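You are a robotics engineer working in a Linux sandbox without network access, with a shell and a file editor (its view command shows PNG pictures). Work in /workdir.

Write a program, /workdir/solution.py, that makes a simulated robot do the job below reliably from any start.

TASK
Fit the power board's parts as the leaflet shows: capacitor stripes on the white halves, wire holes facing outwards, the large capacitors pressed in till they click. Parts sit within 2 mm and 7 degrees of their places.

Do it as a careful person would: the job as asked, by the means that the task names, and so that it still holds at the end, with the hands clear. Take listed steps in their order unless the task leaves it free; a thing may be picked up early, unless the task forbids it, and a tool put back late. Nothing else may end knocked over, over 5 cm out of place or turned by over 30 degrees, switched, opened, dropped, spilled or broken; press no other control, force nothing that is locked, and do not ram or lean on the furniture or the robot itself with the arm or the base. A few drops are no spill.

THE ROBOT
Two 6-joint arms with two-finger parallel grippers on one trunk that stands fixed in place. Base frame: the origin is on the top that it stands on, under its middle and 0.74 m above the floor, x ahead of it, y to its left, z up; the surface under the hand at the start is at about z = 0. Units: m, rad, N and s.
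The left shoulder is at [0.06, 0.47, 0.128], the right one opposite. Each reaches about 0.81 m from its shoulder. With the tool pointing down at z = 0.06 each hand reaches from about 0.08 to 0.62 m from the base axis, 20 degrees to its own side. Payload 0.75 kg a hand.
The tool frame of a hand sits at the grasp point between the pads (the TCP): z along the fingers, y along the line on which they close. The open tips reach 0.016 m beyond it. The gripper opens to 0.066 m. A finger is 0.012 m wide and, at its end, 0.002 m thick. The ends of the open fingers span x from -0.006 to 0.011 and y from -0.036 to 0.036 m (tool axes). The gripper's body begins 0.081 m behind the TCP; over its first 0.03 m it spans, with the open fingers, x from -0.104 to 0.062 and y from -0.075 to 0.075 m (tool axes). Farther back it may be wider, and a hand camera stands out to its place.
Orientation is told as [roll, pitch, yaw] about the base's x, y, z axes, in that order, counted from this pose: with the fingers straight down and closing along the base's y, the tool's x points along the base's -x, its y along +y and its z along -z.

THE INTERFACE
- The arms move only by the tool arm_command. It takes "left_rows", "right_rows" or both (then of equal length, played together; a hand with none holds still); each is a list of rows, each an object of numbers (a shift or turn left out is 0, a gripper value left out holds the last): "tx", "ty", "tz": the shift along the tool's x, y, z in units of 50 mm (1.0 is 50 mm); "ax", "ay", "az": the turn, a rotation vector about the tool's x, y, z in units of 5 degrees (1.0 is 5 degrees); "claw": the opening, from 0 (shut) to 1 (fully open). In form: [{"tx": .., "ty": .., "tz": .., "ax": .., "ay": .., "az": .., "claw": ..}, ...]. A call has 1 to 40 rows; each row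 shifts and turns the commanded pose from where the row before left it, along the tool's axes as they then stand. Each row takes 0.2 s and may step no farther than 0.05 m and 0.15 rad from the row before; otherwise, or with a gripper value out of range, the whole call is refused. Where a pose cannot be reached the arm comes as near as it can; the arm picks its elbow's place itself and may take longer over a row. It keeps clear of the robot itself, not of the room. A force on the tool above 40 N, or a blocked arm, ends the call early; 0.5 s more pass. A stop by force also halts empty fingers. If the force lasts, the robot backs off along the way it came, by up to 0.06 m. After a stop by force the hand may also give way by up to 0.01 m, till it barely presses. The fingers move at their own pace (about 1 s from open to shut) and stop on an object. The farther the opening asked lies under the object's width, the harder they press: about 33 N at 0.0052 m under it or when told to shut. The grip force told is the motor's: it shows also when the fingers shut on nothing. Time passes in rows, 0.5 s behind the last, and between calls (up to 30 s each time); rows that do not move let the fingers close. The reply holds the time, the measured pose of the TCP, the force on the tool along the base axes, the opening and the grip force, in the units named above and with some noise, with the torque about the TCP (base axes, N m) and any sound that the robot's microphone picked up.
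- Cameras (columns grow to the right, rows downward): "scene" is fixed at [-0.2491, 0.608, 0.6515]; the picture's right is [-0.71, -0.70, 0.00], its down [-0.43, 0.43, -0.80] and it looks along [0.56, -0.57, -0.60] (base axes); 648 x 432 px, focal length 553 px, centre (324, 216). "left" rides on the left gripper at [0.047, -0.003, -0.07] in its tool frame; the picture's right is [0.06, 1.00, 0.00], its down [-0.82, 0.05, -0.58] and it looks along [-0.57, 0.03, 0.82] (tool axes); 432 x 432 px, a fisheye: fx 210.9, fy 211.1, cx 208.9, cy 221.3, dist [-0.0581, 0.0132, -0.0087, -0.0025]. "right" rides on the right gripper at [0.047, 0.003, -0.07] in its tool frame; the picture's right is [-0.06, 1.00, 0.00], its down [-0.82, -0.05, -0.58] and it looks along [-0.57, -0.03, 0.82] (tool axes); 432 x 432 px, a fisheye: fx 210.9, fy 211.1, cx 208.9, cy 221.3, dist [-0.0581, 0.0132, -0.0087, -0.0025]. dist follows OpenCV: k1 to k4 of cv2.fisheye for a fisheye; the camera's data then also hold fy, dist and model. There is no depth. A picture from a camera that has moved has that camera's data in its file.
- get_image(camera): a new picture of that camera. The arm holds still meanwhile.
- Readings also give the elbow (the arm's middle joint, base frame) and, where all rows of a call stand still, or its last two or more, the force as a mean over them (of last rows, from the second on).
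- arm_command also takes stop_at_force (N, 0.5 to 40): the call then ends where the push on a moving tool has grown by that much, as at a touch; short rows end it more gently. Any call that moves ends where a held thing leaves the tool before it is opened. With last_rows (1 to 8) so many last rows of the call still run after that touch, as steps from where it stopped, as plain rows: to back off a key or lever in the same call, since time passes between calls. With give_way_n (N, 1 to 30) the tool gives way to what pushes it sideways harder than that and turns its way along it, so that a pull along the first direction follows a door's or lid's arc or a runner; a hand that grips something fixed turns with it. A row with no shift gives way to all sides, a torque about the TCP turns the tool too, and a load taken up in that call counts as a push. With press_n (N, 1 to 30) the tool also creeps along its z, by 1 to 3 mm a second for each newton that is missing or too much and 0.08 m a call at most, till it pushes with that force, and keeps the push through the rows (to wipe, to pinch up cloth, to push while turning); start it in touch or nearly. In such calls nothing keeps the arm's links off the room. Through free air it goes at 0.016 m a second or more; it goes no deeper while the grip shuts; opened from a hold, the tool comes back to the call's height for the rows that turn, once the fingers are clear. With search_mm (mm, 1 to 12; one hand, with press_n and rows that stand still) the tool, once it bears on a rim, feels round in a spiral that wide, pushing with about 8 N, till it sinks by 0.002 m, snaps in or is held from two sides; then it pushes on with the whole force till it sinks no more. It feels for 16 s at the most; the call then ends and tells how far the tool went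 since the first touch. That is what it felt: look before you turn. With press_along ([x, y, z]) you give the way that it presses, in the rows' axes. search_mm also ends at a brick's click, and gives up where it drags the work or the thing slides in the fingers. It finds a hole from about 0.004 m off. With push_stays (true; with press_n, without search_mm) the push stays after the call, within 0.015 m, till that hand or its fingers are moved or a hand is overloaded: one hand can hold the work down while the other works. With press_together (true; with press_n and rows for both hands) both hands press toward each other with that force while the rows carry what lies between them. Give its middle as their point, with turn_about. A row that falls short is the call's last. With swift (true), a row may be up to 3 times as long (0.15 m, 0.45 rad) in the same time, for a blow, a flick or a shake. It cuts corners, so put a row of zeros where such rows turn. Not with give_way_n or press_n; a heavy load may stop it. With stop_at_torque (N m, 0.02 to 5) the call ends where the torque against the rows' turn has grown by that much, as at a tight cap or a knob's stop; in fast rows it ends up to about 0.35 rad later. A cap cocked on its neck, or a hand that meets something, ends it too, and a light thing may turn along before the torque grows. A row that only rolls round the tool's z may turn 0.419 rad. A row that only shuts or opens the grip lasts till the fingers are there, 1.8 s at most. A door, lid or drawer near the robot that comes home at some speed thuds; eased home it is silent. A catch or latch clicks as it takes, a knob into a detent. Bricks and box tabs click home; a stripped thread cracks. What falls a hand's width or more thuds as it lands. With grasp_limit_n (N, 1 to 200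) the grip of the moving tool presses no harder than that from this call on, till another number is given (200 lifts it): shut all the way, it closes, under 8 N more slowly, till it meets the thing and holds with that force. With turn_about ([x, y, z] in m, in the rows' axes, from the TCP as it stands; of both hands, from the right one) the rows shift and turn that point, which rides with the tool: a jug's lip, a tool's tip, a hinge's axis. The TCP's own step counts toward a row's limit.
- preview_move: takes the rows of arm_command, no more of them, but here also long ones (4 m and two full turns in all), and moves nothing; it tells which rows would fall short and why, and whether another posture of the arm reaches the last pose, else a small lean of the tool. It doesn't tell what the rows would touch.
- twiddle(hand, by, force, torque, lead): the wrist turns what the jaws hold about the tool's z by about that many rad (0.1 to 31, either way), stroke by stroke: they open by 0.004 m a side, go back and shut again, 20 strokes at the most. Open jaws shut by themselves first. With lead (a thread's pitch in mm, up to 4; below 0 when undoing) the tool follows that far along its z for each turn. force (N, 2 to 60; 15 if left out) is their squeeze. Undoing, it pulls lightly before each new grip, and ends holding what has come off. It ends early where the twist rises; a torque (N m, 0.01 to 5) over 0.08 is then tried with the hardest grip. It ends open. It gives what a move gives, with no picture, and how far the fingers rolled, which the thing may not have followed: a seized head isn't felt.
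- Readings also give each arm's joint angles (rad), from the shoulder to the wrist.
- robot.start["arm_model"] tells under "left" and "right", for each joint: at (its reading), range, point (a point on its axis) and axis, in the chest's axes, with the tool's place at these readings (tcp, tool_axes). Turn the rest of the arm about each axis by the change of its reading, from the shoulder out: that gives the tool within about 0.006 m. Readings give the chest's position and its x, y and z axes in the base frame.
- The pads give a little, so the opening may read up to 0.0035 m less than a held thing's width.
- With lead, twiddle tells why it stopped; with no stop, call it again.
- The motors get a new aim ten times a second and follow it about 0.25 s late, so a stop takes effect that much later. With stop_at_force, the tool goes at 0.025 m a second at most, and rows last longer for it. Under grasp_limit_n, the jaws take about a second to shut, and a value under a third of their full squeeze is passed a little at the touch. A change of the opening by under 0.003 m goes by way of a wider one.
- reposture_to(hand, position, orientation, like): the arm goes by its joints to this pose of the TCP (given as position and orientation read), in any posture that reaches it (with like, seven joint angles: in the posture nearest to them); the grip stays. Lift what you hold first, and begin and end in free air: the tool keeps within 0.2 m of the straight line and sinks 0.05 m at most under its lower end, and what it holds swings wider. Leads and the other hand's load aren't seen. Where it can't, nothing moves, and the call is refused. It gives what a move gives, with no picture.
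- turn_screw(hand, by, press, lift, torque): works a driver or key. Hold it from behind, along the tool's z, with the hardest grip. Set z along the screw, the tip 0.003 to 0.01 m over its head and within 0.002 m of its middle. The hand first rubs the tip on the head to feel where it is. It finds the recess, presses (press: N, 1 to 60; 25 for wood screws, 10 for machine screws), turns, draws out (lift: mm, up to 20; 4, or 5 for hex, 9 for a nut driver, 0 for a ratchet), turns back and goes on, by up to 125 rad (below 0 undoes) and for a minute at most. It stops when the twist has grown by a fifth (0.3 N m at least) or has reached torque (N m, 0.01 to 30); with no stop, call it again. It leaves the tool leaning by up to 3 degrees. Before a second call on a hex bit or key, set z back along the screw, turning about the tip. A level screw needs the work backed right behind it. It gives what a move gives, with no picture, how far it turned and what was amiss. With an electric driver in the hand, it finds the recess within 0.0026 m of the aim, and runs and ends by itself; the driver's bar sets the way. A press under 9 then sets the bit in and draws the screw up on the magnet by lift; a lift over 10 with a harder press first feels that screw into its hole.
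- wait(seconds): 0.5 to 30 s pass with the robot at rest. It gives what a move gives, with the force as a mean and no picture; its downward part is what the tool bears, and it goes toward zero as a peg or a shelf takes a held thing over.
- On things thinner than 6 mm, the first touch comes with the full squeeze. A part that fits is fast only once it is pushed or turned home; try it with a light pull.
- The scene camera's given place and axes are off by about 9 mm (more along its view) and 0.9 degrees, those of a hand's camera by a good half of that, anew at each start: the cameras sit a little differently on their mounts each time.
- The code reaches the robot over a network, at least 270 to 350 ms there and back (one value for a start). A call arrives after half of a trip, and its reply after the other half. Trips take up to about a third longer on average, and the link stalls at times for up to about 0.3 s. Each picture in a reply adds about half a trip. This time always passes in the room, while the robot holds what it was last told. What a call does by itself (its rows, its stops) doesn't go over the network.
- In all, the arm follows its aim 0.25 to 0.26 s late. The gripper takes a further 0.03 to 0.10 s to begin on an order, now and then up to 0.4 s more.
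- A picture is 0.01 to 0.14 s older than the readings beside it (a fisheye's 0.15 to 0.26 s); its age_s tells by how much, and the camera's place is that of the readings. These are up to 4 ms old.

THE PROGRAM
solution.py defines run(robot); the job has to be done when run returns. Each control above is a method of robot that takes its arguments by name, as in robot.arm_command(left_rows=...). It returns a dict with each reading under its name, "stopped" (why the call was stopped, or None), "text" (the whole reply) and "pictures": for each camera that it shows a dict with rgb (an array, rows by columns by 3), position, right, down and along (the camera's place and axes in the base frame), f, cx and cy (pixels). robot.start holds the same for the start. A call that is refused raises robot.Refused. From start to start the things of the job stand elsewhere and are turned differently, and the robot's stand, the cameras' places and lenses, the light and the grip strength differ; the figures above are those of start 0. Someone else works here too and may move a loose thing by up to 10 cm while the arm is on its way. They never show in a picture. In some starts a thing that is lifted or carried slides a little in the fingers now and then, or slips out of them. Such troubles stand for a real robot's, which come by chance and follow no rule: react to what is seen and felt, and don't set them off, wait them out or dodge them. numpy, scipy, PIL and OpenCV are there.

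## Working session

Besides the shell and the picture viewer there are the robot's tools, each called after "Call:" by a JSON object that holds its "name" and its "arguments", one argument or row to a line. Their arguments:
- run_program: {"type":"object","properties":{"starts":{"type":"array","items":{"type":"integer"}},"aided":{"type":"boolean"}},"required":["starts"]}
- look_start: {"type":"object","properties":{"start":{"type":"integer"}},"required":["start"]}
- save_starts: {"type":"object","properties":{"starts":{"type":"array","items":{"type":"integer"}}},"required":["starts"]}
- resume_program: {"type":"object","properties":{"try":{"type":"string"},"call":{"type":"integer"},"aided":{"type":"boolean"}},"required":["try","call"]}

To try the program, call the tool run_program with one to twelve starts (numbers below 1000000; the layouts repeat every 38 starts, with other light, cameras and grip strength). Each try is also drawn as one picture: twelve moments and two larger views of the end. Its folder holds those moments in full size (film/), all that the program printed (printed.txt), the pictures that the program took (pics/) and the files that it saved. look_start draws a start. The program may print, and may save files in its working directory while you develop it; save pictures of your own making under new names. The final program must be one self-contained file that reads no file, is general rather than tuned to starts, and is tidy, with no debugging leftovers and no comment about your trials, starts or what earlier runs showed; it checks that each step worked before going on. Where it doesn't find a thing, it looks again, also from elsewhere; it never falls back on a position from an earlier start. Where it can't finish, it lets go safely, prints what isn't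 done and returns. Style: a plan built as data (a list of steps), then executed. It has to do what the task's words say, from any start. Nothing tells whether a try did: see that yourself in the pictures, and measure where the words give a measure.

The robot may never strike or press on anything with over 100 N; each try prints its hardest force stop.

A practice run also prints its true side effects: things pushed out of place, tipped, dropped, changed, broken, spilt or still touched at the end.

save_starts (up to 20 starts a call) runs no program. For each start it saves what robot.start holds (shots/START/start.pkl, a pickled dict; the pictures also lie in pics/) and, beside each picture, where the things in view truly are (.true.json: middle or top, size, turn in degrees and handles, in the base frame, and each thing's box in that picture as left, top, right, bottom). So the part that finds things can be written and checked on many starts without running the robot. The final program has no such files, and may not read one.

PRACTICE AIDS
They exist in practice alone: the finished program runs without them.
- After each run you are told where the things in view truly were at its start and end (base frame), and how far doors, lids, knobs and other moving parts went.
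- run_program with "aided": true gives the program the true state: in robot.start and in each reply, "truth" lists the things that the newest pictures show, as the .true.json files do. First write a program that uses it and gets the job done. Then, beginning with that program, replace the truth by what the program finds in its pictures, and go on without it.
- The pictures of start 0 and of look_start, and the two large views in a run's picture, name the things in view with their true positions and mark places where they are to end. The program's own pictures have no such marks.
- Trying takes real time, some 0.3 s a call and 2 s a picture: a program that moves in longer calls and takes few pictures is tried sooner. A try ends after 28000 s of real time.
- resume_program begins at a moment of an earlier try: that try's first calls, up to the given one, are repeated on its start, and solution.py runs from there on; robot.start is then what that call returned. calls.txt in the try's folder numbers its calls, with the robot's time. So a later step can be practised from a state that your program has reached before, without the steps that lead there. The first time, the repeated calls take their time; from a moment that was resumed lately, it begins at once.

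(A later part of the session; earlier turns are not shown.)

View /workdir/tmp/m.png

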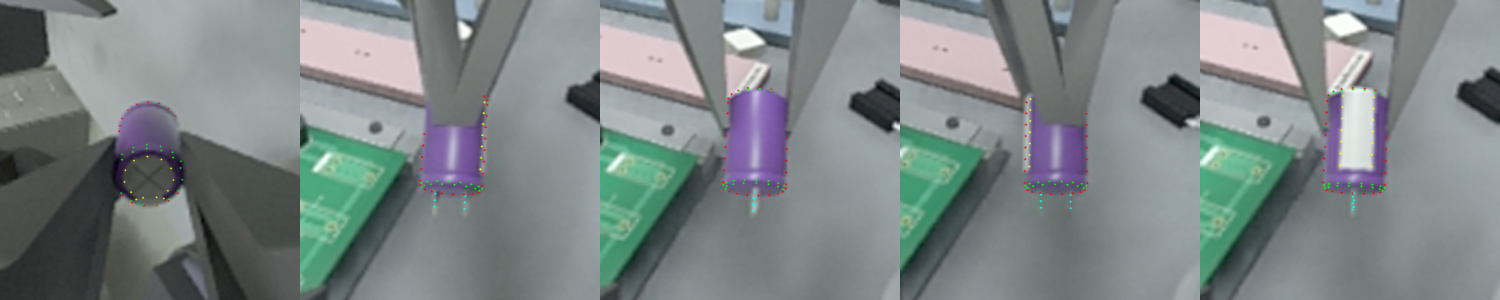

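```bash
cd /workdir; wc -l src/*.py; cat src/70_handling.py
```

```text
   100 src/10_geometry.py
    90 src/15_solids.py
   114 src/20_view.py
   135 src/30_kinematics.py
   189 src/35_arm.py
    57 src/37_travel.py
   189 src/40_board.py
    46 src/41_pattern.py
   230 src/45_models.py
    66 src/46_kinds.py
   270 src/47_fit.py
   210 src/50_survey.py
   117 src/60_cell.py
   193 src/62_bench.py
   171 src/65_grasps.py
   230 src/70_handling.py
   133 src/72_blocks.py
   150 src/75_fitting.py
   128 src/80_job.py
  2818 total


# ---------------------------------------------------------------- handling a part

ROLLS = np.array([-135, -45, 45, 135]) * DEG
ROLLING_HAND = column(118, (-145, -84)) + column(84, (-225, -62)) + prism(
    rectangle((-45, 45), (-45, 45), -64), rectangle((-30, 30), (-30, 30), 20))
FINGERTIPS = shift(x=0.005, z=0.016)
SHADED = 2.5


def meeting_options():
    """Costs, places and turns for two hands that meet, the best first."""
    options = [((swing / 50) ** 2 + (lean / 40) ** 2 + (tip / 25) ** 2 + ((z - 0.1) / 0.07) ** 2 + 8 * dx,
                np.array([dx, 0, z]), rz(swing * DEG) @ ry(lean * DEG) @ rx(tip * DEG))
               for swing in (0, 20, -20, 40, -40, 60, -60) for lean in (0, 22, -22, 45, -45, 90, -90, 180)
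               for tip in (0, 15, -15) for z in (0.1, 0.135, 0.18, 0.25) for dx in (0, 0.04, 0.12)]
    return sorted(options, key=lambda option: option[0])


MEETINGS = meeting_options()


def same_spin(seen, before):
    """A round part's pose, turned about its own axis to lie as near as it can to an earlier one."""
    R = seen[:3, :3].T @ before[:3, :3]
    return seen @ pose(rz(np.arctan2(R[1, 0] - R[0, 1], R[0, 0] + R[1, 1])))


class Hands(Bench):
    """Picks parts up, looks at them in the hand and passes them on."""

    def __init__(self, robot):
        super().__init__(robot)
        self.tried = []

    @staticmethod
    def where(part):
        return part.holder.here() @ part.pose if part.holder else part.pose

    def spot(self, arm, part):
        """The pose of a part right before the fingers, as this arm's camera sees it."""
        kind, before = part.kind, self.where(part)
        centre, reach = moved(before, kind.middle), 0.01 if part.holder else 0.007
        glimpse = Glimpse(self.look(arm), centre, kind.radius + 0.02, 0.1 * MM, blockers=self.solids(None, part), lenience=2)
        doubt = [0.05] * 3 + [0.004] * 3 if part.holder else [0.03, 0.03, 0.1, 0.004, 0.004, 0.0012]
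        fits = Fits(kind, [glimpse], before[:3, :3], centre, doubt).shake(8, 0.05, 0.002)
        fits.scan(disc(reach, 0.001) @ glimpse.axes.T, 8).draw(3, 2).shake(4, 0.04, 0.001).draw(2, 1.5, 1.2, 1).rank(1, 1)
        if fits.share[0] < 0.25 or np.linalg.norm(fits.centre[0] - centre) > reach + 0.002 * bool(part.holder):
            raise Trouble(f"the {kind.name} does not show where it was")
        return same_spin(fits.pose(), before) if kind.round else fits.pose()

    def close_on(self, hold, part, grasp):
        """Brings a hand's fingers round a part, guided by its camera, and shuts them."""
        arm = hold.arm
        self.travel(arm, arm.reach(self.where(part) @ grasp @ STAND_OFF), hold.opening, rest=2)
        seen = self.spot(arm, part)
        tool = seen @ grasp
        arm.move([tool @ shift(z=-0.028), tool @ shift(z=-0.004)], rest=1, stop_at_force=30)
        arm.move([tool], rest=1)
        if arm.settle(tool, within(2.5, 1.3, 1)) > 4:
            raise Trouble(f"the fingers did not get round the {part.kind.name}")
        arm.grip(0.0)
        if not -0.0045 < arm.opening - hold.grasp.width < 0.002:
            self.let_go(arm, hold.opening)
            raise Trouble(f"the fingers missed the {part.kind.name}")
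        part.pose, part.holder, part.width, part.measured = inverse(arm.here()) @ seen, arm, arm.opening, False
        part.pose = shift(y=-part.centre[1]) @ part.pose

    @staticmethod
    def let_go(arm, opening):
        """Opens the fingers and draws them back."""
        arm.grip(opening)
        arm.move([arm.here() @ STAND_OFF], step=0.02, rest=1)

    def release(self, part):
        """Leaves a held part where it is."""
        arm = part.holder
        arm.bear(0)
        part.pose, part.holder = self.where(part), None
        self.let_go(arm, part.width + 0.008)

    def seize(self, hold, part, spin):
        """Grasps a loose part, and notes that this way has been tried."""
        grasp = spin @ hold.grasp.pose
        self.tried.append(part.pose @ grasp)
        self.close_on(hold, part, grasp)

    def pick(self, hold, part, spin):
        self.seize(hold, part, spin)
        hold.arm.move([LIFTED @ hold.arm.here()])

    def slide(self, part, view):
        """How far a part has slid in the fingers, across the sight of its hand's camera."""
        glimpse = Glimpse(view, part.centre, part.kind.radius + 0.014, MM, part.holder.here(), lenience=SHADED)
        steps = np.arange(-8, 8.1, 0.25)[:, None] * MM * unit(np.cross(glimpse.axes[:, 2], AXES[1]))
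        fits = Fits(part.kind, [glimpse], [part.pose[:3, :3]] * len(steps), part.centre + steps, 1.0).rank(1.2, 1)
        return np.linalg.norm(fits.centre[0] - part.centre) if fits.share[0] > 0.1 else np.inf

    def meeting(self, giver, relative, fit):
        """Postures for both arms in which the taker's tool has this pose in the giver's, and which fit accepts."""
        taker, a, b = self.other(giver), UP, relative[:3, 2]
        across = unit(a - b)
        down = unit(a + b + 1e-3 * np.cross(across, AXES[0] + AXES[1] / 3))
        own = np.stack([np.cross(across, down), across, down], 1)
        ideal = np.diag([-giver.sign, giver.sign, -1.0]) @ own.T
        ground = np.array([max(self.board[0, 3] - 0.125, 0.1), 0, 0])
        scenery, best = self.scenery(), (np.inf, None)
        for cost, place, turned in MEETINGS:
            if cost >= best[0]:
                break
            tool = pose(turned @ ideal, ground + place)
            mine = giver.joints(tool)
            theirs = None if mine is None else taker.reach(tool @ relative)
            if theirs is not None:
                cost += strain(theirs) + fit(mine, theirs, scenery)
                best = min(best, (cost, (mine, theirs)), key=lambda option: option[0])
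        if not np.isfinite(best[0]):
            raise Trouble("the hands find no place to meet")
        return best[1]

    def inspect(self, part):
        """Measures how a part sits in the fingers, from the other camera's views of it as the wrist rolls."""
        giver, kind = part.holder, part.kind
        taker = self.other(giver)
        R = ry((140, 115, 150)[part.troubles % 3] * DEG)
        relative = pose(R, UP * part.centre[2] - R @ (SIGHT * 0.12 + taker.mount[:3, 3]))

        def fit(mine, theirs, scenery):
            if np.any(mine[:5] < EASY_LOW[:5]) or np.any(mine[:5] > EASY_HIGH[:5]):
                return np.inf
            rolling = ROLLING_HAND + part.solids()
            room = min(clearance(giver, mine, rolling, scenery), clearance(taker, theirs, hand(FULL_OPENING), scenery))
            return strain(np.r_[mine[:5], 0]) if room > 0.012 else np.inf

        mine, theirs = self.meeting(giver, relative, fit)
        rolls = (ROLLS + (0, 25, -25)[part.troubles % 3] * DEG)[::1 if giver.at[5] < 0 else -1]
        self.travel(giver, np.r_[mine[:5], rolls[0]], rest=2)
        self.travel(taker, theirs, FULL_OPENING, rest=2)
        glimpses = [Glimpse(self.look(giver), part.centre, kind.radius + 0.02, 0.15 * MM, giver.here(), lenience=2)]
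        for roll in rolls:
            if roll != rolls[0]:
                giver.follow(giver.joint_line(giver.at, np.r_[giver.at[:5], roll]), rest=2)
            glimpses.append(Glimpse(self.look(taker), part.centre, kind.radius + 0.022, 0.15 * MM, giver.here(), True, lenience=2))
        fits = fit_held(kind, glimpses, part.pose)
        if fits.share[0] < 0.2:
            raise Trouble(f"the {kind.name} does not show in the fingers")
        part.pose, part.measured = fits.pose(), True

    def hand_over(self, hold, part, spin):
        giver, taker, grasp = part.holder, hold.arm, spin @ hold.grasp.pose
        relative = part.pose @ grasp

        def fit(mine, theirs, scenery):
            tool = giver.tool(mine)
            back, away = taker.reach(tool @ relative @ STAND_OFF), giver.reach(tool @ STAND_OFF)
            if back is None or away is None or giver.reach(tool) is None:
                return np.inf
            carried = self.carried(giver), hand(hold.opening)
            room = min(clearance(giver, mine, carried[0], scenery), clearance(taker, theirs, carried[1], scenery),
                       clearance(giver, away, carried[0], scenery), clearance(taker, back, carried[1], scenery))
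            return strain(mine) if room > 0.012 else np.inf

        self.travel(giver, self.meeting(giver, relative, fit)[0], rest=1)
        if self.slide(part, self.look(giver)) > 0.002:
            self.inspect(part)
            return
        self.close_on(hold, part, grasp)
        part.passes += 1
        self.let_go(giver, giver.opening + 0.01)

    def put_down(self, part):
        """Lays a held part on a free place of the table."""
        arm, options = part.holder, []
        load, things = self.carried(arm, part.width + 0.008), self.scenery()[1:] + arm.base
        for x, y in itertools.product(np.arange(0.1, 0.45, 0.05), np.arange(0.05, 0.45, 0.05) * SIDE[arm.side]):
            room = column(20, (0, 30)).at(shift(x, y)).gap(things)
            for tilt, R in LOOKS if room > 0.01 else ():
                depth, own = (-solids.at(pose(R)).bounds[0][:, 2].min() for solids in (load, part.solids()))
                options.append((tilt / 45 + (depth - own) / 0.003 - room / 0.02, pose(R, (x, y, depth + 0.0015))))
        for _, tool in sorted(options, key=lambda option: option[0]):
            postures = [arm.reach(M, part.width + 0.008) for M in (LIFTED @ tool, tool, tool @ STAND_OFF)]
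            if all(q is not None and clearance(arm, q, load, things) > 0.008 for q in postures):
                self.travel(arm, postures[0])
                arm.move([tool], rest=1, free=False)
                self.release(part)
                return
        raise Trouble(f"no free place for the {part.kind.name}")

    def poking(self, part, points):
        """An arm, and its tool's poses that bring the shut fingertips to these points at a part, or None."""
        scenery, options = self.scenery(part), []
        for arm, (tilt, R) in itertools.product(self.arms, LOOKS):
            tools = [pose(R, point) @ inverse(FINGERTIPS) for point in points]
            postures = [arm.reach(M) for M in [LIFTED @ tools[0]] + tools]
            if all(q is not None for q in postures):
                cost = tilt / 15 + strain(postures[1]) + 0.1 * effort(arm.at, postures[0])
                options.append((cost, arm, tools, postures))
        for _, arm, tools, postures in sorted(options, key=lambda option: option[0]):
            if all(clearance(arm, q, hand(0.0), scenery) > 0.002 for q in postures):
                return arm, tools
        return None

    def shove(self, part):
        """Pushes a part that can't be grasped where it lies to where it has more room."""
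        things, solids = self.scenery(part)[1:] + together(arm.base for arm in self.arms), part.solids()
        inward = unit((self.nearest_arm(part.centre).shoulder + (0.2, 0, 0) - part.centre) * [1, 1, 0])

        def promise(way):
            return min(solids.at(shift(*way * 0.035 + UP * 0.003)).gap(things), 0.02) + 0.004 * way @ inward

        options = []
        for way in sorted(ROUND[::2, :, 0], key=promise, reverse=True):
            behind = ((part.centre - solids.corners) @ way).max() + 0.012
            start = (part.centre - way * behind) * [1, 1, 0] + UP * (max(part.foot, 0) + 0.005)
            if plan := self.poking(part, [start, start + way * 0.045]):
                options.append((self.graspability(part, shift(*way * 0.035) @ part.pose) + 40 * promise(way), way, *plan))
        if not options:
            raise Trouble(f"there is no way to get at the {part.kind.name}")
        _, way, arm, tools = max(options, key=lambda option: option[0])
        self.travel(arm, arm.reach(LIFTED @ tools[0]), 0.0)
        arm.move(tools + [shift(*-way * 0.008) @ LIFTED @ tools[1]], step=0.006, stop_at_force=25)
        part.pose = shift(*way * 0.035) @ part.pose

    def graspability(self, part, elsewhere):
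        """How many ways there would be to grasp a part in another pose, on a log scale."""
        now, part.pose = part.pose, elsewhere
        holds = Route(self, part).starts()
        part.pose = now
        return np.log1p(len(holds))
```

```bash
cd /workdir; cat src/72_blocks.py src/75_fitting.py src/80_job.py
```

```text
# ---------------------------------------------------------------- parts that stick in a block

SWINGS = np.array([46, 38, 30, 22]) * DEG


def hold_down(angle):
    """The push (N) that keeps a block down while a part in it is tipped. The arm adds to it as the angle grows."""
    return np.interp(abs(angle), (15 * DEG, 40 * DEG), (22, 11))


def rocked(grasp, angle, rise):
    """The tool's pose in a part's upright frame, when it has tipped that part onto an edge under one finger."""
    axis = np.cross(UP, grasp.pose[:3, 1])
    return shift(z=rise + grasp.width / 2 * abs(np.sin(angle))) @ pose(turn(axis * angle)) @ grasp.pose


def straightened(M, width):
    """The pose of a part of this width that leans on an edge, once it is set upright."""
    axis = np.cross(M[:3, 2], UP)
    lean = np.linalg.norm(axis)
    return pose(turn(unit(axis) * np.arcsin(min(lean, 1))) @ M[:3, :3], M[:3, 3] - UP * lean * width / 2)


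class Puller(Hands):
    """Gets parts out of a block that would come up with them."""

    def __init__(self, robot):
        super().__init__(robot)
        self.rockings = []

    def rocked_ways(self, part):
        """The directions in which a part was tipped before."""
        return [way for kind, point, way in self.rockings if kind is part.kind and np.linalg.norm(point - part.centre) < 0.05]

    def block_under(self, part):
        """The block in which a part may stand, or None."""
        blocks = (self.blocks[i:i + 1] for i in range(len(self.blocks.corners)))
        stands = abs(part.pose[2, 2]) > (0.55 if self.rocked_ways(part) else 0.88) and part.foot > 0.003
        return next((block for block in blocks if stands and block.gap(speck(part.centre)) < 0.02), None)

    @staticmethod
    def stroke(route, hold, block, side):
        """How hard it is to lever a part out to one side with a hold, and how far it can be tipped there."""
        kind, grasp, frame = route.part.kind, hold.grasp, straightened(route.rest, hold.grasp.width)
        across = side * grasp.pose[:3, 1]
        way = frame[:3, :3] @ across
        support = 0.5 - block.first_hit(frame[:3, 3] * [1, 1, 0] + UP * 0.006 + way / 2, -way[None])[0]
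        levers = grasp.width / 2 - moved(inverse(route.spin), kind.pins) @ across
        strength = kind.shoulder - moved(grasp.pose, PAD)[2] + 0.007 + 0.6 * grasp.width
        cost = 2 * levers.sum() / strength + 3 * np.clip(1 - support / 0.06, 0, 1)
        for angle in SWINGS:
            postures = [hold.arm.reach(frame @ rocked(grasp, side * angle * share, 0.003)) for share in (1, 0.5)]
            if all(q is not None and abs(q - postures[0]).max() < 1 and
                   clearance(hold.arm, q, hand(grasp.width), route.fixed + route.others) > 0.001 for q in postures):
                return cost + 4 * (SWINGS[0] - angle), side * angle
        return cost + 5, 0.0

    def rocking_hold(self, route, block):
        """The best deep hold for levering a part out, and the angles to which it tips the part in turn."""
        kind, options, before = route.part.kind, [], self.rocked_ways(route.part)
        deepest = max(kind.shoulder - 0.02, 0.0095)
        for arm, grip, lean, flip in itertools.product(self.arms, kind.grips(), (0, 15, -15, 30, -30), (1, -1)):
            holds = (route.picking(arm, make_grasp(kind, *grip, lean, flip, deepest + up, 0.0)) for up in (0, 0.002, 0.004))
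            if hold := next(filter(None, holds), None):
                (easier, first), (harder, second) = sorted(self.stroke(route, hold, block, side) for side in (1, -1))
                way = route.rest[:3, :3] @ hold.grasp.pose[:3, 1]
                cost = 0.6 * hold.cost + easier + 0.3 * harder + 2.5 * sum((way @ other) ** 2 for other in before)
                options.append((cost, hold, [angle for angle in (first, second) if angle]))
        if not options:
            raise Trouble(f"there is no room to grasp the {kind.name} in its block")
        return min(options, key=lambda option: option[0])[1:]

    @staticmethod
    def tip(part, grasp, frame, goal):
        """Tips a part in small steps, pushing its block down and following as it rises. Tells whether it went along."""
        def state():
            now = inverse(frame) @ arm.here() @ inverse(grasp.pose)
            lean = grasp.pose[:3, 1] @ now[:3, 2]
            return np.arcsin(lean), np.clip(now[2, 3] - grasp.width / 2 * abs(lean), 0, PIN_DEPTH)

        arm = part.holder
        start = state()[0]
        arm.bear(hold_down(start))
        for angle in np.linspace(start, goal, 2 + int(abs(goal - start) / (8 * DEG)))[1:]:
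            arm.move([frame @ rocked(grasp, angle, state()[1])], free=False, push=hold_down(angle))
            if angle * goal > 0 and arm.opening > part.width + 0.0035:
                return False
        return True

    def comes_free(self, part):
        """Lifts a part a little, and tells from two pictures whether its block stays down. If not, it is lowered again."""
        arm, patterns, sights = part.holder, [], []
        tool, plane = arm.here(), shift(*self.where(part)[:2, 3], BLOCK_TOP)
        for height in (0.008, 0.019):
            arm.move([shift(z=height) @ tool], step=0.004, free=False, rest=2)
            blockers = self.solids() + part.solids().at(arm.here())
            rgb, seen = self.look(arm).flat(plane, (80, 80), 1.0, blockers)
            patterns.append(tints(140 * rgb, np.full(3, 140.0)))
            sights.append(seen)
        pink = cv2.dilate(np.maximum(*(likeness(tint, "pink", 1.5) for tint in patterns)), np.ones((7, 7))) > 0.5
        seen = sights[0] * sights[1]
        before, after = (np.stack([detail(tint[..., 0], seen), 3 * detail(tint[..., 1], seen)]) * pink for tint in patterns)
        if agreement(before, after) > 0.45:
            return True
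        arm.move([shift(z=0.001) @ tool], step=0.004, free=False)
        return False

    def pull_out(self, part, block):
        """Takes a part off a block. Pins that stick are levered out by tipping the part to one side or the other."""
        if part.pose[2, 2] < 0:
            part.pose = part.pose @ shift(z=part.kind.size[2]) @ pose(rx(np.pi))
        route, sunk = Route(self, part), part.foot < BLOCK_TOP - 0.002
        hold, angles = self.rocking_hold(route, block)
        arm, grasp, free = hold.arm, hold.grasp, False
        self.rockings.append((part.kind, part.centre, route.rest[:3, :3] @ grasp.pose[:3, 1]))
        self.seize(hold, part, route.spin)
        frame = straightened(arm.here() @ inverse(grasp.pose), grasp.width)
        try:
            free = not sunk and self.comes_free(part)
            for angle in angles * 2:
                free = free or self.tip(part, grasp, frame, angle) and self.comes_free(part)
            if not free:
                self.tip(part, grasp, frame, 0.0)
                free = self.comes_free(part)
        finally:
            if not free:
                self.release(part)
        if not free:
            raise Trouble(f"the {part.kind.name} sticks in its block")
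        arm.move([shift(z=0.03) @ arm.here()])
        self.inspect(part)


# ---------------------------------------------------------------- fitting a part to the board

PIN_TIPS = shift(z=-PIN_DEPTH)
ENTERED = 0.0028
CLICKING = "large capacitor"


@dataclass(eq=False)
class Place:
    """A place of the leaflet, the part that is in it, and whether that was seen to sit well."""
    name: str
    x: float
    y: float
    degrees: float
    part: Part = None
    clicked: bool = False
    done: bool = False

    def __str__(self):
        return f"the {self.name} at ({self.x}, {self.y}) mm of the board"

    def poses(self, board):
        """The poses in which a part is right here."""
        return [board @ place_pose(self.x, self.y, self.degrees + angle) for angle in KINDS[self.name].turns]


class HoleSearch:
    """Where the holes may lie beside the aim, after the pins have missed them at some points."""

    STEP = 0.25 * MM
    GRID = np.stack(np.meshgrid(*[np.arange(-20, 21) * STEP] * 2), -1)

    def __init__(self):
        squared = (self.GRID ** 2).sum(-1)
        self.odds = np.exp(-squared / (2 * (0.7 * MM) ** 2)) + 0.04 * np.exp(-squared / (2 * (1.8 * MM) ** 2))

    def missed(self, point):
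        self.odds *= 1 - 0.9 / (1 + (np.linalg.norm(self.GRID - point, axis=-1) / MM) ** 8)

    def best(self):
        return self.GRID.reshape(-1, 2)[cv2.GaussianBlur(self.odds, (0, 0), 0.9 * MM / self.STEP).argmax()]


class Fitter(Puller):
    """Puts held parts into the board and sees to it that they sit well."""

    def peck(self, part, aim):
        """Sets a part's pins down lightly on a point of the board. Tells where their tips end up."""
        arm, tips = part.holder, part.pose @ PIN_TIPS
        arm.move([shift(z=0.005) @ aim @ inverse(tips)], rest=1)
        arm.settle(aim, within(1.3, 0.45, 0.45), tips, loose=(1,), tries=6)
        arm.sink(tips, aim[2, 3] - PIN_DEPTH)
        for force, least in zip((9, 14) if part.kind.name == CLICKING else (3, 7), (-np.inf, 0.0012)):
            if least < aim[2, 3] - (arm.here() @ tips)[2, 3] < ENTERED:
                arm.bear(force, tips)
        return (arm.here() @ tips)[:3, 3]

    def press(self, arm, tip, place):
        """Presses a part home: lightly, or ever harder till it clicks. A stop by force ends that."""
        with suppress(Trouble):
            for force in (10, 16, 21, 25) if place.name == CLICKING else (7,):
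                if force < 12 or not arm.clicked:
                    arm.bear(force, tip)
        place.clicked |= arm.clicked

    def insert(self, part, place, goal):
        """Finds the holes with a held part's pins, presses it home and lets go."""
        arm, local, search = part.holder, inverse(self.board) @ goal, HoleSearch()
        arm.clicked = place.clicked = False
        for count in range(12):
            if count % 3 == 0:
                above = shift(z=0.014) if count else LIFTED
                if count:
                    arm.move([above @ goal @ inverse(part.pose)], rest=1)
                else:
                    self.travel(arm, arm.reach(above @ goal @ inverse(part.pose)), rest=2)
                view = self.look(arm)
                self.track_board(view)
                goal = self.board @ local
                if self.slide(part, view) > 0.0011:
                    part.measured = False
                    arm.move([LIFTED @ goal @ inverse(part.pose)])
                    return
            tips = moved(inverse(goal), self.peck(part, goal @ shift(*search.best())))
            if tips[2] < -ENTERED:
                break
            search.missed(tips[:2])
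        else:
            self.board_in_doubt = True
            raise Trouble(f"the pins of the {place.name} did not find their holes")
        self.press(arm, part.pose, place)
        place.part, part.fitted = part, True
        self.release(part)

    def seating(self, place, views):
        """Where a fitted part is seen to be, in its place's frame, or None if it does not show there."""
        part, kind = place.part, place.part.kind
        goal = min(place.poses(self.board), key=lambda goal: apart(goal, part.pose)[1])
        centre, neighbours = moved(goal, kind.middle), self.solids(None, part)
        glimpses = [Glimpse(view, centre, kind.radius + 0.016, 0.3 * MM, blockers=neighbours, lenience=SHADED) for view in views]
        fits = Fits(kind, glimpses, [goal[:3, :3]] * 4, centre + np.arange(4)[:, None] * 0.002 * UP, [0.08, 0.08, 0.05, 0.0015, 0.0015, 0.003])
        fits.vary(HALF_TURNS[:2]).shake(3, 0.06, 0.001)
        fits.bonus = 30.0 * (np.einsum("hij,ij->h", fits.R, goal[:3, :3]) > 2)
        fits.draw(3, 2, 1.5, 1.2, 1).rank(1, 1)
        if fits.share[0] < 0.25:
            return None
        return min((inverse(right) @ fits.pose() for right in place.poses(self.board)), key=lambda M: apart(M, np.eye(4))[1])

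    def press_home(self, place, seen):
        """Presses on a fitted part's top with shut fingers."""
        part = place.part
        top = (place.poses(self.board)[0] @ shift(z=seen[2, 3] + part.kind.size[2]))[:3, 3]
        plan = self.poking(part, [top + UP * 0.003])
        if plan:
            arm, (tool,) = plan
            self.travel(arm, arm.reach(LIFTED @ tool), 0.0)
            arm.move([tool], rest=1)
            arm.settle(tool, within(3, 1, 1.5))
            arm.clicked = False
            arm.sink(FINGERTIPS, top[2] - seen[2, 3] - 0.003)
            self.press(arm, FINGERTIPS, place)
            arm.move([LIFTED @ tool])

    def confirm(self, place, views=()):
        """Looks whether a part sits well. It is pressed if it stands high, and counts as loose again if it is astray."""
        views, point = list(views), moved(place.poses(self.board)[0], place.part.kind.middle)
        for pressed in (False, True):
            for count in (2, 4):
                for _ in range(count - len(views)):
                    views += filter(None, [self.look_at(self.nearest_arm(point), point, 0.13, views)])
                seen = self.seating(place, views)
                if seen is not None and sits_well(seen, 1.35 if pressed else 1):
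                    break
            if seen is not None and sits_well(seen, 1.35 if pressed else 1) and (pressed or place.clicked or place.name != CLICKING):
                place.done, place.part.pose = True, min(place.poses(self.board), key=lambda goal: apart(goal, place.part.pose)[1])
                return
            if pressed or seen is None or np.hypot(*seen[:2, 3]) > 0.003 or apart(seen, np.eye(4))[1] > 20 * DEG:
                break
            self.press_home(place, seen)
            views = []
        place.part.fitted, place.part, place.done = False, None, False
        self.board_in_doubt = True
        raise Trouble(f"{place} does not sit well")


def sits_well(seen, slack):
    distance, angle = apart(seen, np.eye(4))
    return distance < slack * 0.0014 and angle < slack * 5 * DEG


# ---------------------------------------------------------------- the job

class Job(Fitter):
    """The steps of the plan, and what to do when one of them fails."""

    def __init__(self, robot):
        super().__init__(robot)
        self.places = [Place(*entry) for entry in LEAFLET]

    def advance(self, place):
        """Makes the next move that brings a part to a place."""
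        part = self.held(*self.arms)
        if part and (part.kind.name != place.name or part.troubles > 3):
            return self.put_down(part)
        if self.board_in_doubt:
            return self.find_board()
        if place.part:
            return self.confirm(place)
        part = part or self.locate(place.name, sum(other.name == place.name and not other.part for other in self.places))
        if part.loose and (block := self.block_under(part)):
            return self.pull_out(part, block)
        route = Route(self, part, place.poses(self.board))
        holds = route.find()
        if part.loose:
            holds = holds or route.starts()
            return self.pick(holds[0], part, route.spin) if holds else self.shove(part)
        if not part.measured and (len(holds) < 2 or part.troubles):
            return self.inspect(part)
        if len(holds) > 1:
            return self.hand_over(holds[1], part, route.spin)
        if not holds:
            return self.put_down(part)
        return self.insert(part, place, route.placing(part.holder, holds[0].grasp)[1])

    def fit(self, place):
        for _ in range(16):
            if place.done:
                return
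            self.advance(place)
        raise Trouble(f"no headway with {place}")

    def review(self):
        """Looks over the whole board from several sides, and again at any part that does not seem to sit well."""
        views = []
        for x in (-0.06, 0.0, 0.06):
            point, pair = moved(self.board, (x, 0, 0.015)), []
            for _ in range(2):
                pair += filter(None, [self.look_at(self.nearest_arm(point), point, 0.16, pair)])
            views += pair
        self.track_board(views[-1])
        for place in self.places:
            if place.part:
                seen = self.seating(place, best_views(views, place.part.centre, 4))
                place.done = seen is not None and sits_well(seen, 1)

    def draw_back(self):
        """Frees both hands and takes them out of the way."""
        if part := self.held(*self.arms):
            self.put_down(part)
        for arm in self.arms:
            self.park(arm)

    def recover(self):
        """Gets the hands clear after a trouble, and looks for a part that has slipped out."""
        part, lost = self.held(*self.arms), False
        if part:
            part.troubles, part.measured = part.troubles + 1, False
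            lost = part.holder.opening < part.width - 0.004
        if lost:
            part.pose, part.holder = self.where(part), None
            part.pose = shift(z=-part.foot) @ part.pose
        for arm in sorted(self.arms, key=lambda arm: bool(self.held(arm))):
            if clearance(arm, arm.at, self.carried(arm), self.scenery() + self.body(self.other(arm))) < 0.012:
                with suppress(Trouble):
                    if self.held(arm):
                        arm.move([LIFTED @ arm.here()])
                    else:
                        self.let_go(arm, arm.opening + 0.006)
        for arm in self.arms:
            self.park(arm)
        if lost:
            self.search(part.kind.name, part.centre)

    def attempt(self, step):
        """Does a step, again and again if it fails. Tells whether it was done."""
        for _ in range(step.tries):
            try:
                step.action(*step.arguments)
                return True
            except (Trouble, self.robot.Refused) as trouble:
                print(f"{step.title}: {trouble}")
                with suppress(Trouble, self.robot.Refused):
                    self.recover()
        return False


@dataclass
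class Step:
    """A step of the plan. Without one that is vital, those after it make no sense."""
    title: str
    action: Callable
    arguments: tuple = ()
    tries: int = 3
    vital: bool = False


def make_plan(job):
    return [
        Step("find the board and calibrate the arms", job.calibrate, vital=True),
        Step("find the parts", job.survey, vital=True),
        *(Step(f"fit {place}", job.fit, (place,), tries=8) for place in job.places),
        Step("look over the board", job.review),
        *(Step(f"make sure of {place}", job.fit, (place,), tries=4) for place in job.places),
    ]


def run(robot):
    job = Job(robot)
    try:
        for step in make_plan(job):
            if not job.attempt(step) and step.vital:
                break
    finally:
        job.attempt(Step("draw the hands back", job.draw_back))
        undone = [str(place) for place in job.places if not place.done]
        print("Not done: " + "; ".join(undone) if undone else "All parts are fitted.")
```

```bash
cd /workdir; cat src/35_arm.py src/37_travel.py src/60_cell.py
```

```text
# ---------------------------------------------------------------- motion

FULL_OPENING = 0.066
ROW_SHIFT, ROW_TURN = 0.048, 0.145
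STILL = {"tx": 0.0}


class Trouble(Exception):
    """A step did not work out."""


class Arm(Kinematics):
    """Drives one arm. The aims lead the motors by as much as friction and weight hold them back."""

    FRICTION = np.array([0.0022, 0.0025, 0.002, 0.0035, 0.0035, 0.003])
    LOADED_FRICTION = np.array([0.0, 0.00975, 0.0055, 0.0, 0.0, 0.0])
    SAG = np.array([0.0, 0.0165, 0.0075, 0.0, 0.001, 0.0])
    SCATTER = np.array([0.0017, 0.003, 0.003, 0.0025, 0.0025, 0.0025])
    STIFFNESS = np.array([43, 265, 227, 14, 37, 14])

    def __init__(self, side, robot):
        super().__init__(side, robot.start)
        self.robot, self.bias, self.clicked = robot, np.zeros(6), False
        self.read(robot.start)
        self.take_aim(self.at)

    def read(self, reply):
        roll, pitch, yaw = reply[self.side + "_orientation"]
        self.at = self.nominal_joints(pose(pointing(yaw, pitch, roll), reply[self.side + "_position"]))
        self.opening = reply[self.side + "_grip_width"]
        self.clicked |= "snap" in str(reply.get("heard"))
        self.reply = reply

    def take_aim(self, guess):
        """Sets the aim to where the arm is, so that later rows count from a known pose. Else it is guessed."""
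        told = {key: self.reply[f"{self.side}_{key}"] for key in ("position", "orientation")}
        try:
            reply = self.robot.reposture_to(hand=self.side, like=self.reply[self.side + "_joint angles"], **told)
        except self.robot.Refused:
            self.aim, self.aim_guessed = guess, True
            return
        self.aim, self.aim_guessed = self.at, False
        self.read(reply)

    def here(self):
        return self.tool(self.at)

    def look(self):
        view = View(self.robot.get_image(camera=self.side)["pictures"][self.side], self.grey)
        self.at = self.nominal_joints(view.told @ inverse(self.told_mount))
        view.arm, view.joints = self, self.at
        view.pose = self.camera(self.at)
        return view

    def rows(self, aims):
        """The rows that take the aim through these joint angles."""
        rows, before = [], self.nominal(self.aim)
        for q in aims:
            goal = self.nominal(q)
            distance, angle = apart(before, goal)
            count = int(max(distance / ROW_SHIFT, angle / ROW_TURN)) + 1
            for after in [blend(before, goal, (i + 1) / count) for i in range(count)]:
                step = to_twist(inverse(before) @ after) / np.repeat([5 * DEG, 0.05], 3)
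                rows.append(dict(zip(("ax", "ay", "az", "tx", "ty", "tz"), step.tolist())))
                before = after
            self.aim = q
        return rows

    def send(self, rows, **options):
        held_back = False
        for i in range(0, len(rows), 40):
            self.read(self.robot.arm_command(**{self.side + "_rows": rows[i:i + 40]}, **options))
            held_back |= f"{self.side} hand out of reach" in self.reply["text"]
            stopped = self.reply["stopped"]
            if stopped:
                self.take_aim(self.at)
                raise Trouble(f"the {self.side} arm was stopped: {stopped}")
        if held_back:
            self.barred.append(self.aim)
            self.take_aim(self.at)

    def lead(self, q, directions):
        """How far the aim lies from a posture at which the joints arrive in these directions."""
        load = self.load(q)
        return self.bias - self.SAG * load + directions * (self.FRICTION + self.LOADED_FRICTION * abs(load))

    def rise(self, q, tip=np.eye(4)):
        """How fast each joint lifts the tool, or a frame that rides on it."""
        heights = np.array([(self.tool(q + d) @ tip)[2, 3] for d in np.eye(7, 6) * 1e-5])
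        return (heights[:6] - heights[6]) / 1e-5

    def follow(self, path, opening=None, rest=0, free=True, push=0.0, **options):
        """Moves the motors along a path of joint angles, through free air or pushing down with a force.

        A joint that is not to move keeps its aim.
        """
        aims, aim, before, asked = [], self.aim, self.at, np.zeros(6, bool)
        for q in path:
            moving = abs(q - before) > 0.0005
            lead = self.lead(q, np.sign(q - before))
            if push:
                lead -= push * self.rise(q) / self.STIFFNESS
            aim, before = np.where(moving, q + lead, aim), np.where(moving, q, before)
            aims.append(aim)
            asked |= moving
        rows = self.rows(aims) + [STILL] * rest
        if opening is not None:
            rows[0]["claw"] = min(opening / FULL_OPENING, 1.0)
        self.send(rows, **options)
        if free:
            distance, angle = apart(self.nominal(before), self.nominal(self.at))
            if distance > 0.018 or angle > 7 * DEG:
                self.take_aim(self.aim + self.at - before)
                raise Trouble(f"the {self.side} arm fell short of its aim")
            if rest:
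                self.bias = np.clip(self.bias + 0.2 * asked * np.clip(before - self.at, -0.008, 0.008), -0.015, 0.015)

    def sink(self, tip, height):
        """Lowers a frame on the tool by the shoulder alone, which keeps it steadiest, to a height or onto a stop."""
        step = np.zeros(6)
        step[1] = (height - (self.here() @ tip)[2, 3]) / self.rise(self.at, tip)[1]
        self.follow([self.at + step], rest=1, free=False)

    def bear(self, force, tip=np.eye(4)):
        """Presses a frame on the tool straight down with a force (N), and in no other way."""
        rise = self.rise(self.at, tip)
        lead = self.lead(self.at, -np.sign(rise) * (abs(rise) > 0.1) * (force > 0))
        self.send(self.rows([self.at + lead - force * rise / self.STIFFNESS]) + [STILL] * 2)

    def grip(self, opening):
        self.send([{"claw": min(opening / FULL_OPENING, 1.0)}])

    def correction(self, goal, tip, tolerance, loose=()):
        """The miss of a frame that rides on the tool, in tolerances, and the joint steps that mend it best.

        Every joint that moves adds scatter, so as few move as need be. Loose joints are left to a later move.
        """
        def miss(q):
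            now = self.tool(q) @ tip
            return np.r_[rotvec(goal[:3, :3] @ now[:3, :3].T), goal[:3, 3] - now[:3, 3]] / tolerance

        error = miss(self.at)
        J = np.stack([(error - miss(self.at + d)) / 1e-5 for d in np.eye(6) * 1e-5], 1)
        options = []
        for chosen in itertools.product((False, True), repeat=6):
            used = np.array(chosen)
            if used[list(loose)].all():
                step = np.zeros(6)
                step[used] = np.linalg.lstsq(J[:, used], error, rcond=None)[0]
                left = np.linalg.norm(error - J @ step)
                step[list(loose)], used[list(loose)] = 0, False
                options.append((np.hypot(left, np.linalg.norm((J * self.SCATTER)[:, used])), step))
        return options[0][0], min(options[1:], key=lambda option: option[0])[1]

    def settle(self, goal, tolerance, tip=np.eye(4), loose=(), tries=2):
        """Brings the tool, or a frame that rides on it, to a pose near by. Tells the miss in tolerances."""
        miss, step = self.correction(goal, tip, tolerance, loose)
        for _ in range(tries):
            if miss > 1:
                self.follow([self.at + step], rest=1)
                miss, step = self.correction(goal, tip, tolerance, loose)
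        return miss

    def joint_line(self, start, goal, pace=0.88):
        """Joint angles from start to goal, a row apart."""
        tools = [self.nominal(start + (goal - start) * t) for t in np.linspace(0, 1, 9)]
        steps = np.array([apart(a, b) for a, b in zip(tools, tools[1:])]) / [ROW_SHIFT, ROW_TURN]
        count = int(8 * steps.max() / pace) + 1
        return [start + (goal - start) * (i + 1) / count for i in range(count)]

    def move(self, tools, step=0.012, **options):
        """Moves the tool in straight lines through these poses."""
        path = [self.at]
        for start, goal in zip([self.here()] + tools, tools):
            distance, angle = apart(start, goal)
            count = int(max(distance / step, angle / 0.12)) + 1
            for i in range(count):
                q = self.joints(blend(start, goal, (i + 1) / count))
                if q is None or np.any(q < JOINT_LOW) or np.any(q > JOINT_HIGH) or abs(q - path[-1]).max() > 1:
                    raise Trouble(f"the {self.side} arm does not reach far enough")
                path.append(q)
        self.follow(path[1:], **options)


def within(degrees, sideways, height):
    """A tolerance for Arm.settle, from degrees and millimetres."""
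    return np.array([degrees * DEG] * 3 + [sideways * MM] * 2 + [height * MM])

# ---------------------------------------------------------------- ways through the room

TABLE = box((-1500, 1500), (-1500, 1500), (-300, 0))
POST = column(52, (0, 85)) + prism(rectangle((-30, 30), (-30, 30), 60), rectangle((-190, -110), (-40, 40), 560))
BEYOND = box((300, 900), (548, 900), (0, 125)) + box((560, 900), (580, 900), (0, 350)) + box((200, 900), (-900, -470), (0, 80))


def effort(a, b):
    """How long the way between two postures is, roughly in seconds."""
    return np.linalg.norm((b - a) * [2, 2, 1.5, 0.8, 1, 0.8])


def clearance(arm, q, carried, obstacles):
    """The room that an arm in this posture has to the obstacles and to itself."""
    front, upper = arm.bodies(q, carried)
    return min(front.gap(obstacles), front[:-1].gap(upper + arm.base))


def is_clear(arm, stops, room_at, room):
    """Whether the way through these postures keeps its distance, which may shrink towards its ends."""
    way = [stops[0]] + [q for a, b in zip(stops, stops[1:]) for q in arm.joint_line(a, b, 0.4)]
    first, last = (room_at(q) - MM for q in (way[0], way[-1]))
    order = np.random.default_rng(0).permutation(len(way))
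    return all(room_at(way[i]) > min(room, first + 0.15 * room * i, last + 0.15 * room * (len(way) - 1 - i)) for i in order)


def ways_out(arm, q):
    """Postures that lie above or behind a posture."""
    tool = arm.tool(q)
    poses = [shift(z=up) @ tool for up in (0.04, 0.09, 0.16)] + [tool @ shift(z=-back) for back in (0.05, 0.12)]
    raised = [q - [0, lift, 0, 0, 0, 0] for lift in (0.15, 0.35) if q[1] - lift > EASY_LOW[1]]
    return [p for p in map(arm.reach, poses) if p is not None] + raised


def find_way(arm, goal, opening, carried, obstacles):
    """A clear way from the arm's posture to another, as postures a row apart, or None."""
    def length(stops):
        return sum(effort(a, b) + 0.03 for a, b in zip(stops, stops[1:]))

    def room_at(q):
        return min(clearance(arm, q, carried, obstacles), 2 * arm.leeway(q, opening))

    outs = [[]] + [[q] for q in ways_out(arm, arm.at)]
    ins = [[]] + [[q] for q in ways_out(arm, goal)]
    options = sorted(([arm.at, *a, *b, goal] for a in outs for b in ins), key=length)
    rng = np.random.default_rng(0)
    detours = []
    for stops in options * 4:
        middle = (arm.at + goal) / 2 + rng.normal(size=6) * [0.3, 0.25, 0.25, 0.3, 0.3, 0.8] - [0, 0.3, 0, 0, 0, 0]
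        half = len(stops) // 2
        detours.append([*stops[:half], np.clip(middle, EASY_LOW, EASY_HIGH), *stops[half:]])
    for room, stops in itertools.product((0.02, 0.008), options + sorted(detours, key=length)):
        if is_clear(arm, stops, room_at, room):
            return [q for a, b in zip(stops, stops[1:]) for q in arm.joint_line(a, b)]
    return None



# ---------------------------------------------------------------- the two arms in the room

def leaning(tilt, azimuth):
    """The turn that tips the upright by tilt towards an azimuth."""
    return rz(azimuth) @ ry(tilt) @ rz(-azimuth)


SIGHT = ry(-10 * DEG) @ UP
LOOKS = [(tilt, leaning(tilt * DEG, azimuth * DEG) @ pointing(yaw * DEG))
         for tilt in (0, 15, 30, 45) for azimuth in range(0, 360 if tilt else 1, 45) for yaw in range(0, 360, 45)]
UNSEEN = (prism(rectangle((430, 800), (-800, 300), 0), rectangle((625, 800), (-800, 300), 270))
          + box((-100, 900), (-500, 600), (0, 55)))


class Cell:
    """Both arms, and what is known of the things around them."""

    def __init__(self, robot):
        self.robot = robot
        self.arms = [Arm(side, robot) for side in SIDE]
        self.fixtures, self.screens = UNSEEN + BEYOND, Solids()
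        self.parts = []

    def other(self, arm):
        return self.arms[1 - self.arms.index(arm)]

    def held(self, *arms):
        """The part that one of these arms holds, or None."""
        return next((part for part in self.parts if part.holder in arms), None)

    def solids(self, holder=None, without=None):
        """The parts that an arm holds, or else those that no arm holds."""
        return together(part.solids() for part in self.parts if part.holder is holder and part is not without)

    def scenery(self, without=None):
        return TABLE + POST + self.fixtures + self.solids(None, without)

    def carried(self, arm, opening=0.0):
        return hand(max(opening, arm.opening)) + self.solids(arm)

    def body(self, arm):
        return together(arm.bodies(arm.at, self.carried(arm))) + arm.base

    def look(self, arm):
        """A picture from an arm's camera, with the robot and the fixtures known to block its sight."""
        view, other = arm.look(), self.other(arm)
        view.block((fingers(arm.opening) + PALM[[0, 2, 3]]).at(arm.here()) + arm.bodies(arm.at, Solids())[1])
        view.block(together(other.bodies(other.at, hand(other.opening))) + arm.base + other.base + POST + self.screens)
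        return view

    def go(self, arm, goal, opening=None, rest=0):
        """Takes an arm to a posture if there is a clear way, and tells whether there was."""
        obstacles = self.scenery() + self.body(self.other(arm))
        cramped = opening and min(clearance(arm, arm.at, self.carried(arm, opening), obstacles), arm.leeway(arm.at, opening)) < 0.003
        early = None if cramped else opening
        way = find_way(arm, goal, arm.opening if early is None else early, self.carried(arm, early or 0.0), obstacles)
        if way:
            arm.follow(way, early, rest)
            if arm.aim_guessed:
                arm.take_aim(arm.aim)
            if cramped:
                arm.grip(opening)
        return bool(way)

    def travel(self, arm, goal, opening=None, rest=0):
        """Takes an arm to a posture by a clear way. The other one makes room, unless it holds a part."""
        if goal is None:
            raise Trouble(f"the {arm.side} arm does not reach far enough")
        other = self.other(arm)
        stays = self.held(other) or self.is_parked(other)
        room = clearance(arm, goal, self.carried(arm, opening or 0.0), self.body(other))
        if (stays or room > 0.05) and self.go(arm, goal, opening, rest):
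            return
        self.park(arm if stays else other)
        if not self.go(arm, goal, opening, rest):
            raise Trouble(f"no clear way for the {arm.side} arm")

    @staticmethod
    def parking(arm):
        return arm.joints(pose(pointing(), (0.27, 0.37 * SIDE[arm.side], 0.2)))

    def is_parked(self, arm):
        return effort(arm.at, self.parking(arm)) < 0.2

    def park(self, arm):
        for mover in (arm, self.other(arm), arm):
            if not self.is_parked(arm) and not self.is_parked(mover):
                self.go(mover, self.parking(mover))
        if not self.is_parked(arm):
            raise Trouble(f"no clear way back for the {arm.side} arm")

    def viewpoints(self, arm, target, distance, shun=()):
        """Free postures that show a point to an arm's camera from above, but unlike the shunned views."""
        options, before = [], [unit(target - view.pose[:3, 3]) for view in shun]
        for tilt, R in LOOKS:
            sight = R @ SIGHT
            q = arm.reach(pose(R, target - sight * distance - R @ arm.mount[:3, 3]), FULL_OPENING)
            if q is not None:
                alike = sum(max(0.0, 45 - np.arccos(min(sight @ d, 1.0)) / DEG) for d in before)
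                options.append((effort(arm.at, q) + 3 * np.arccos(-sight[2]) ** 2 + 0.02 * tilt + 0.15 * alike, q))
        scenery, carried = self.scenery(), self.carried(arm, FULL_OPENING)
        for _, q in sorted(options, key=lambda option: option[0]):
            if clearance(arm, q, carried, scenery) > 0.012:
                yield q

    def look_at(self, arm, target, distance, shun=()):
        """A picture of a point from about that far, taken with the fingers wide open, or None."""
        for farther in (1, 1.3):
            for q in self.viewpoints(arm, np.array(target), distance * farther, shun):
                self.travel(arm, q, FULL_OPENING, rest=2)
                return self.look(arm)
        return None

    def nearest_arm(self, point):
        return min(self.arms, key=lambda arm: np.linalg.norm(arm.shoulder - point))
```

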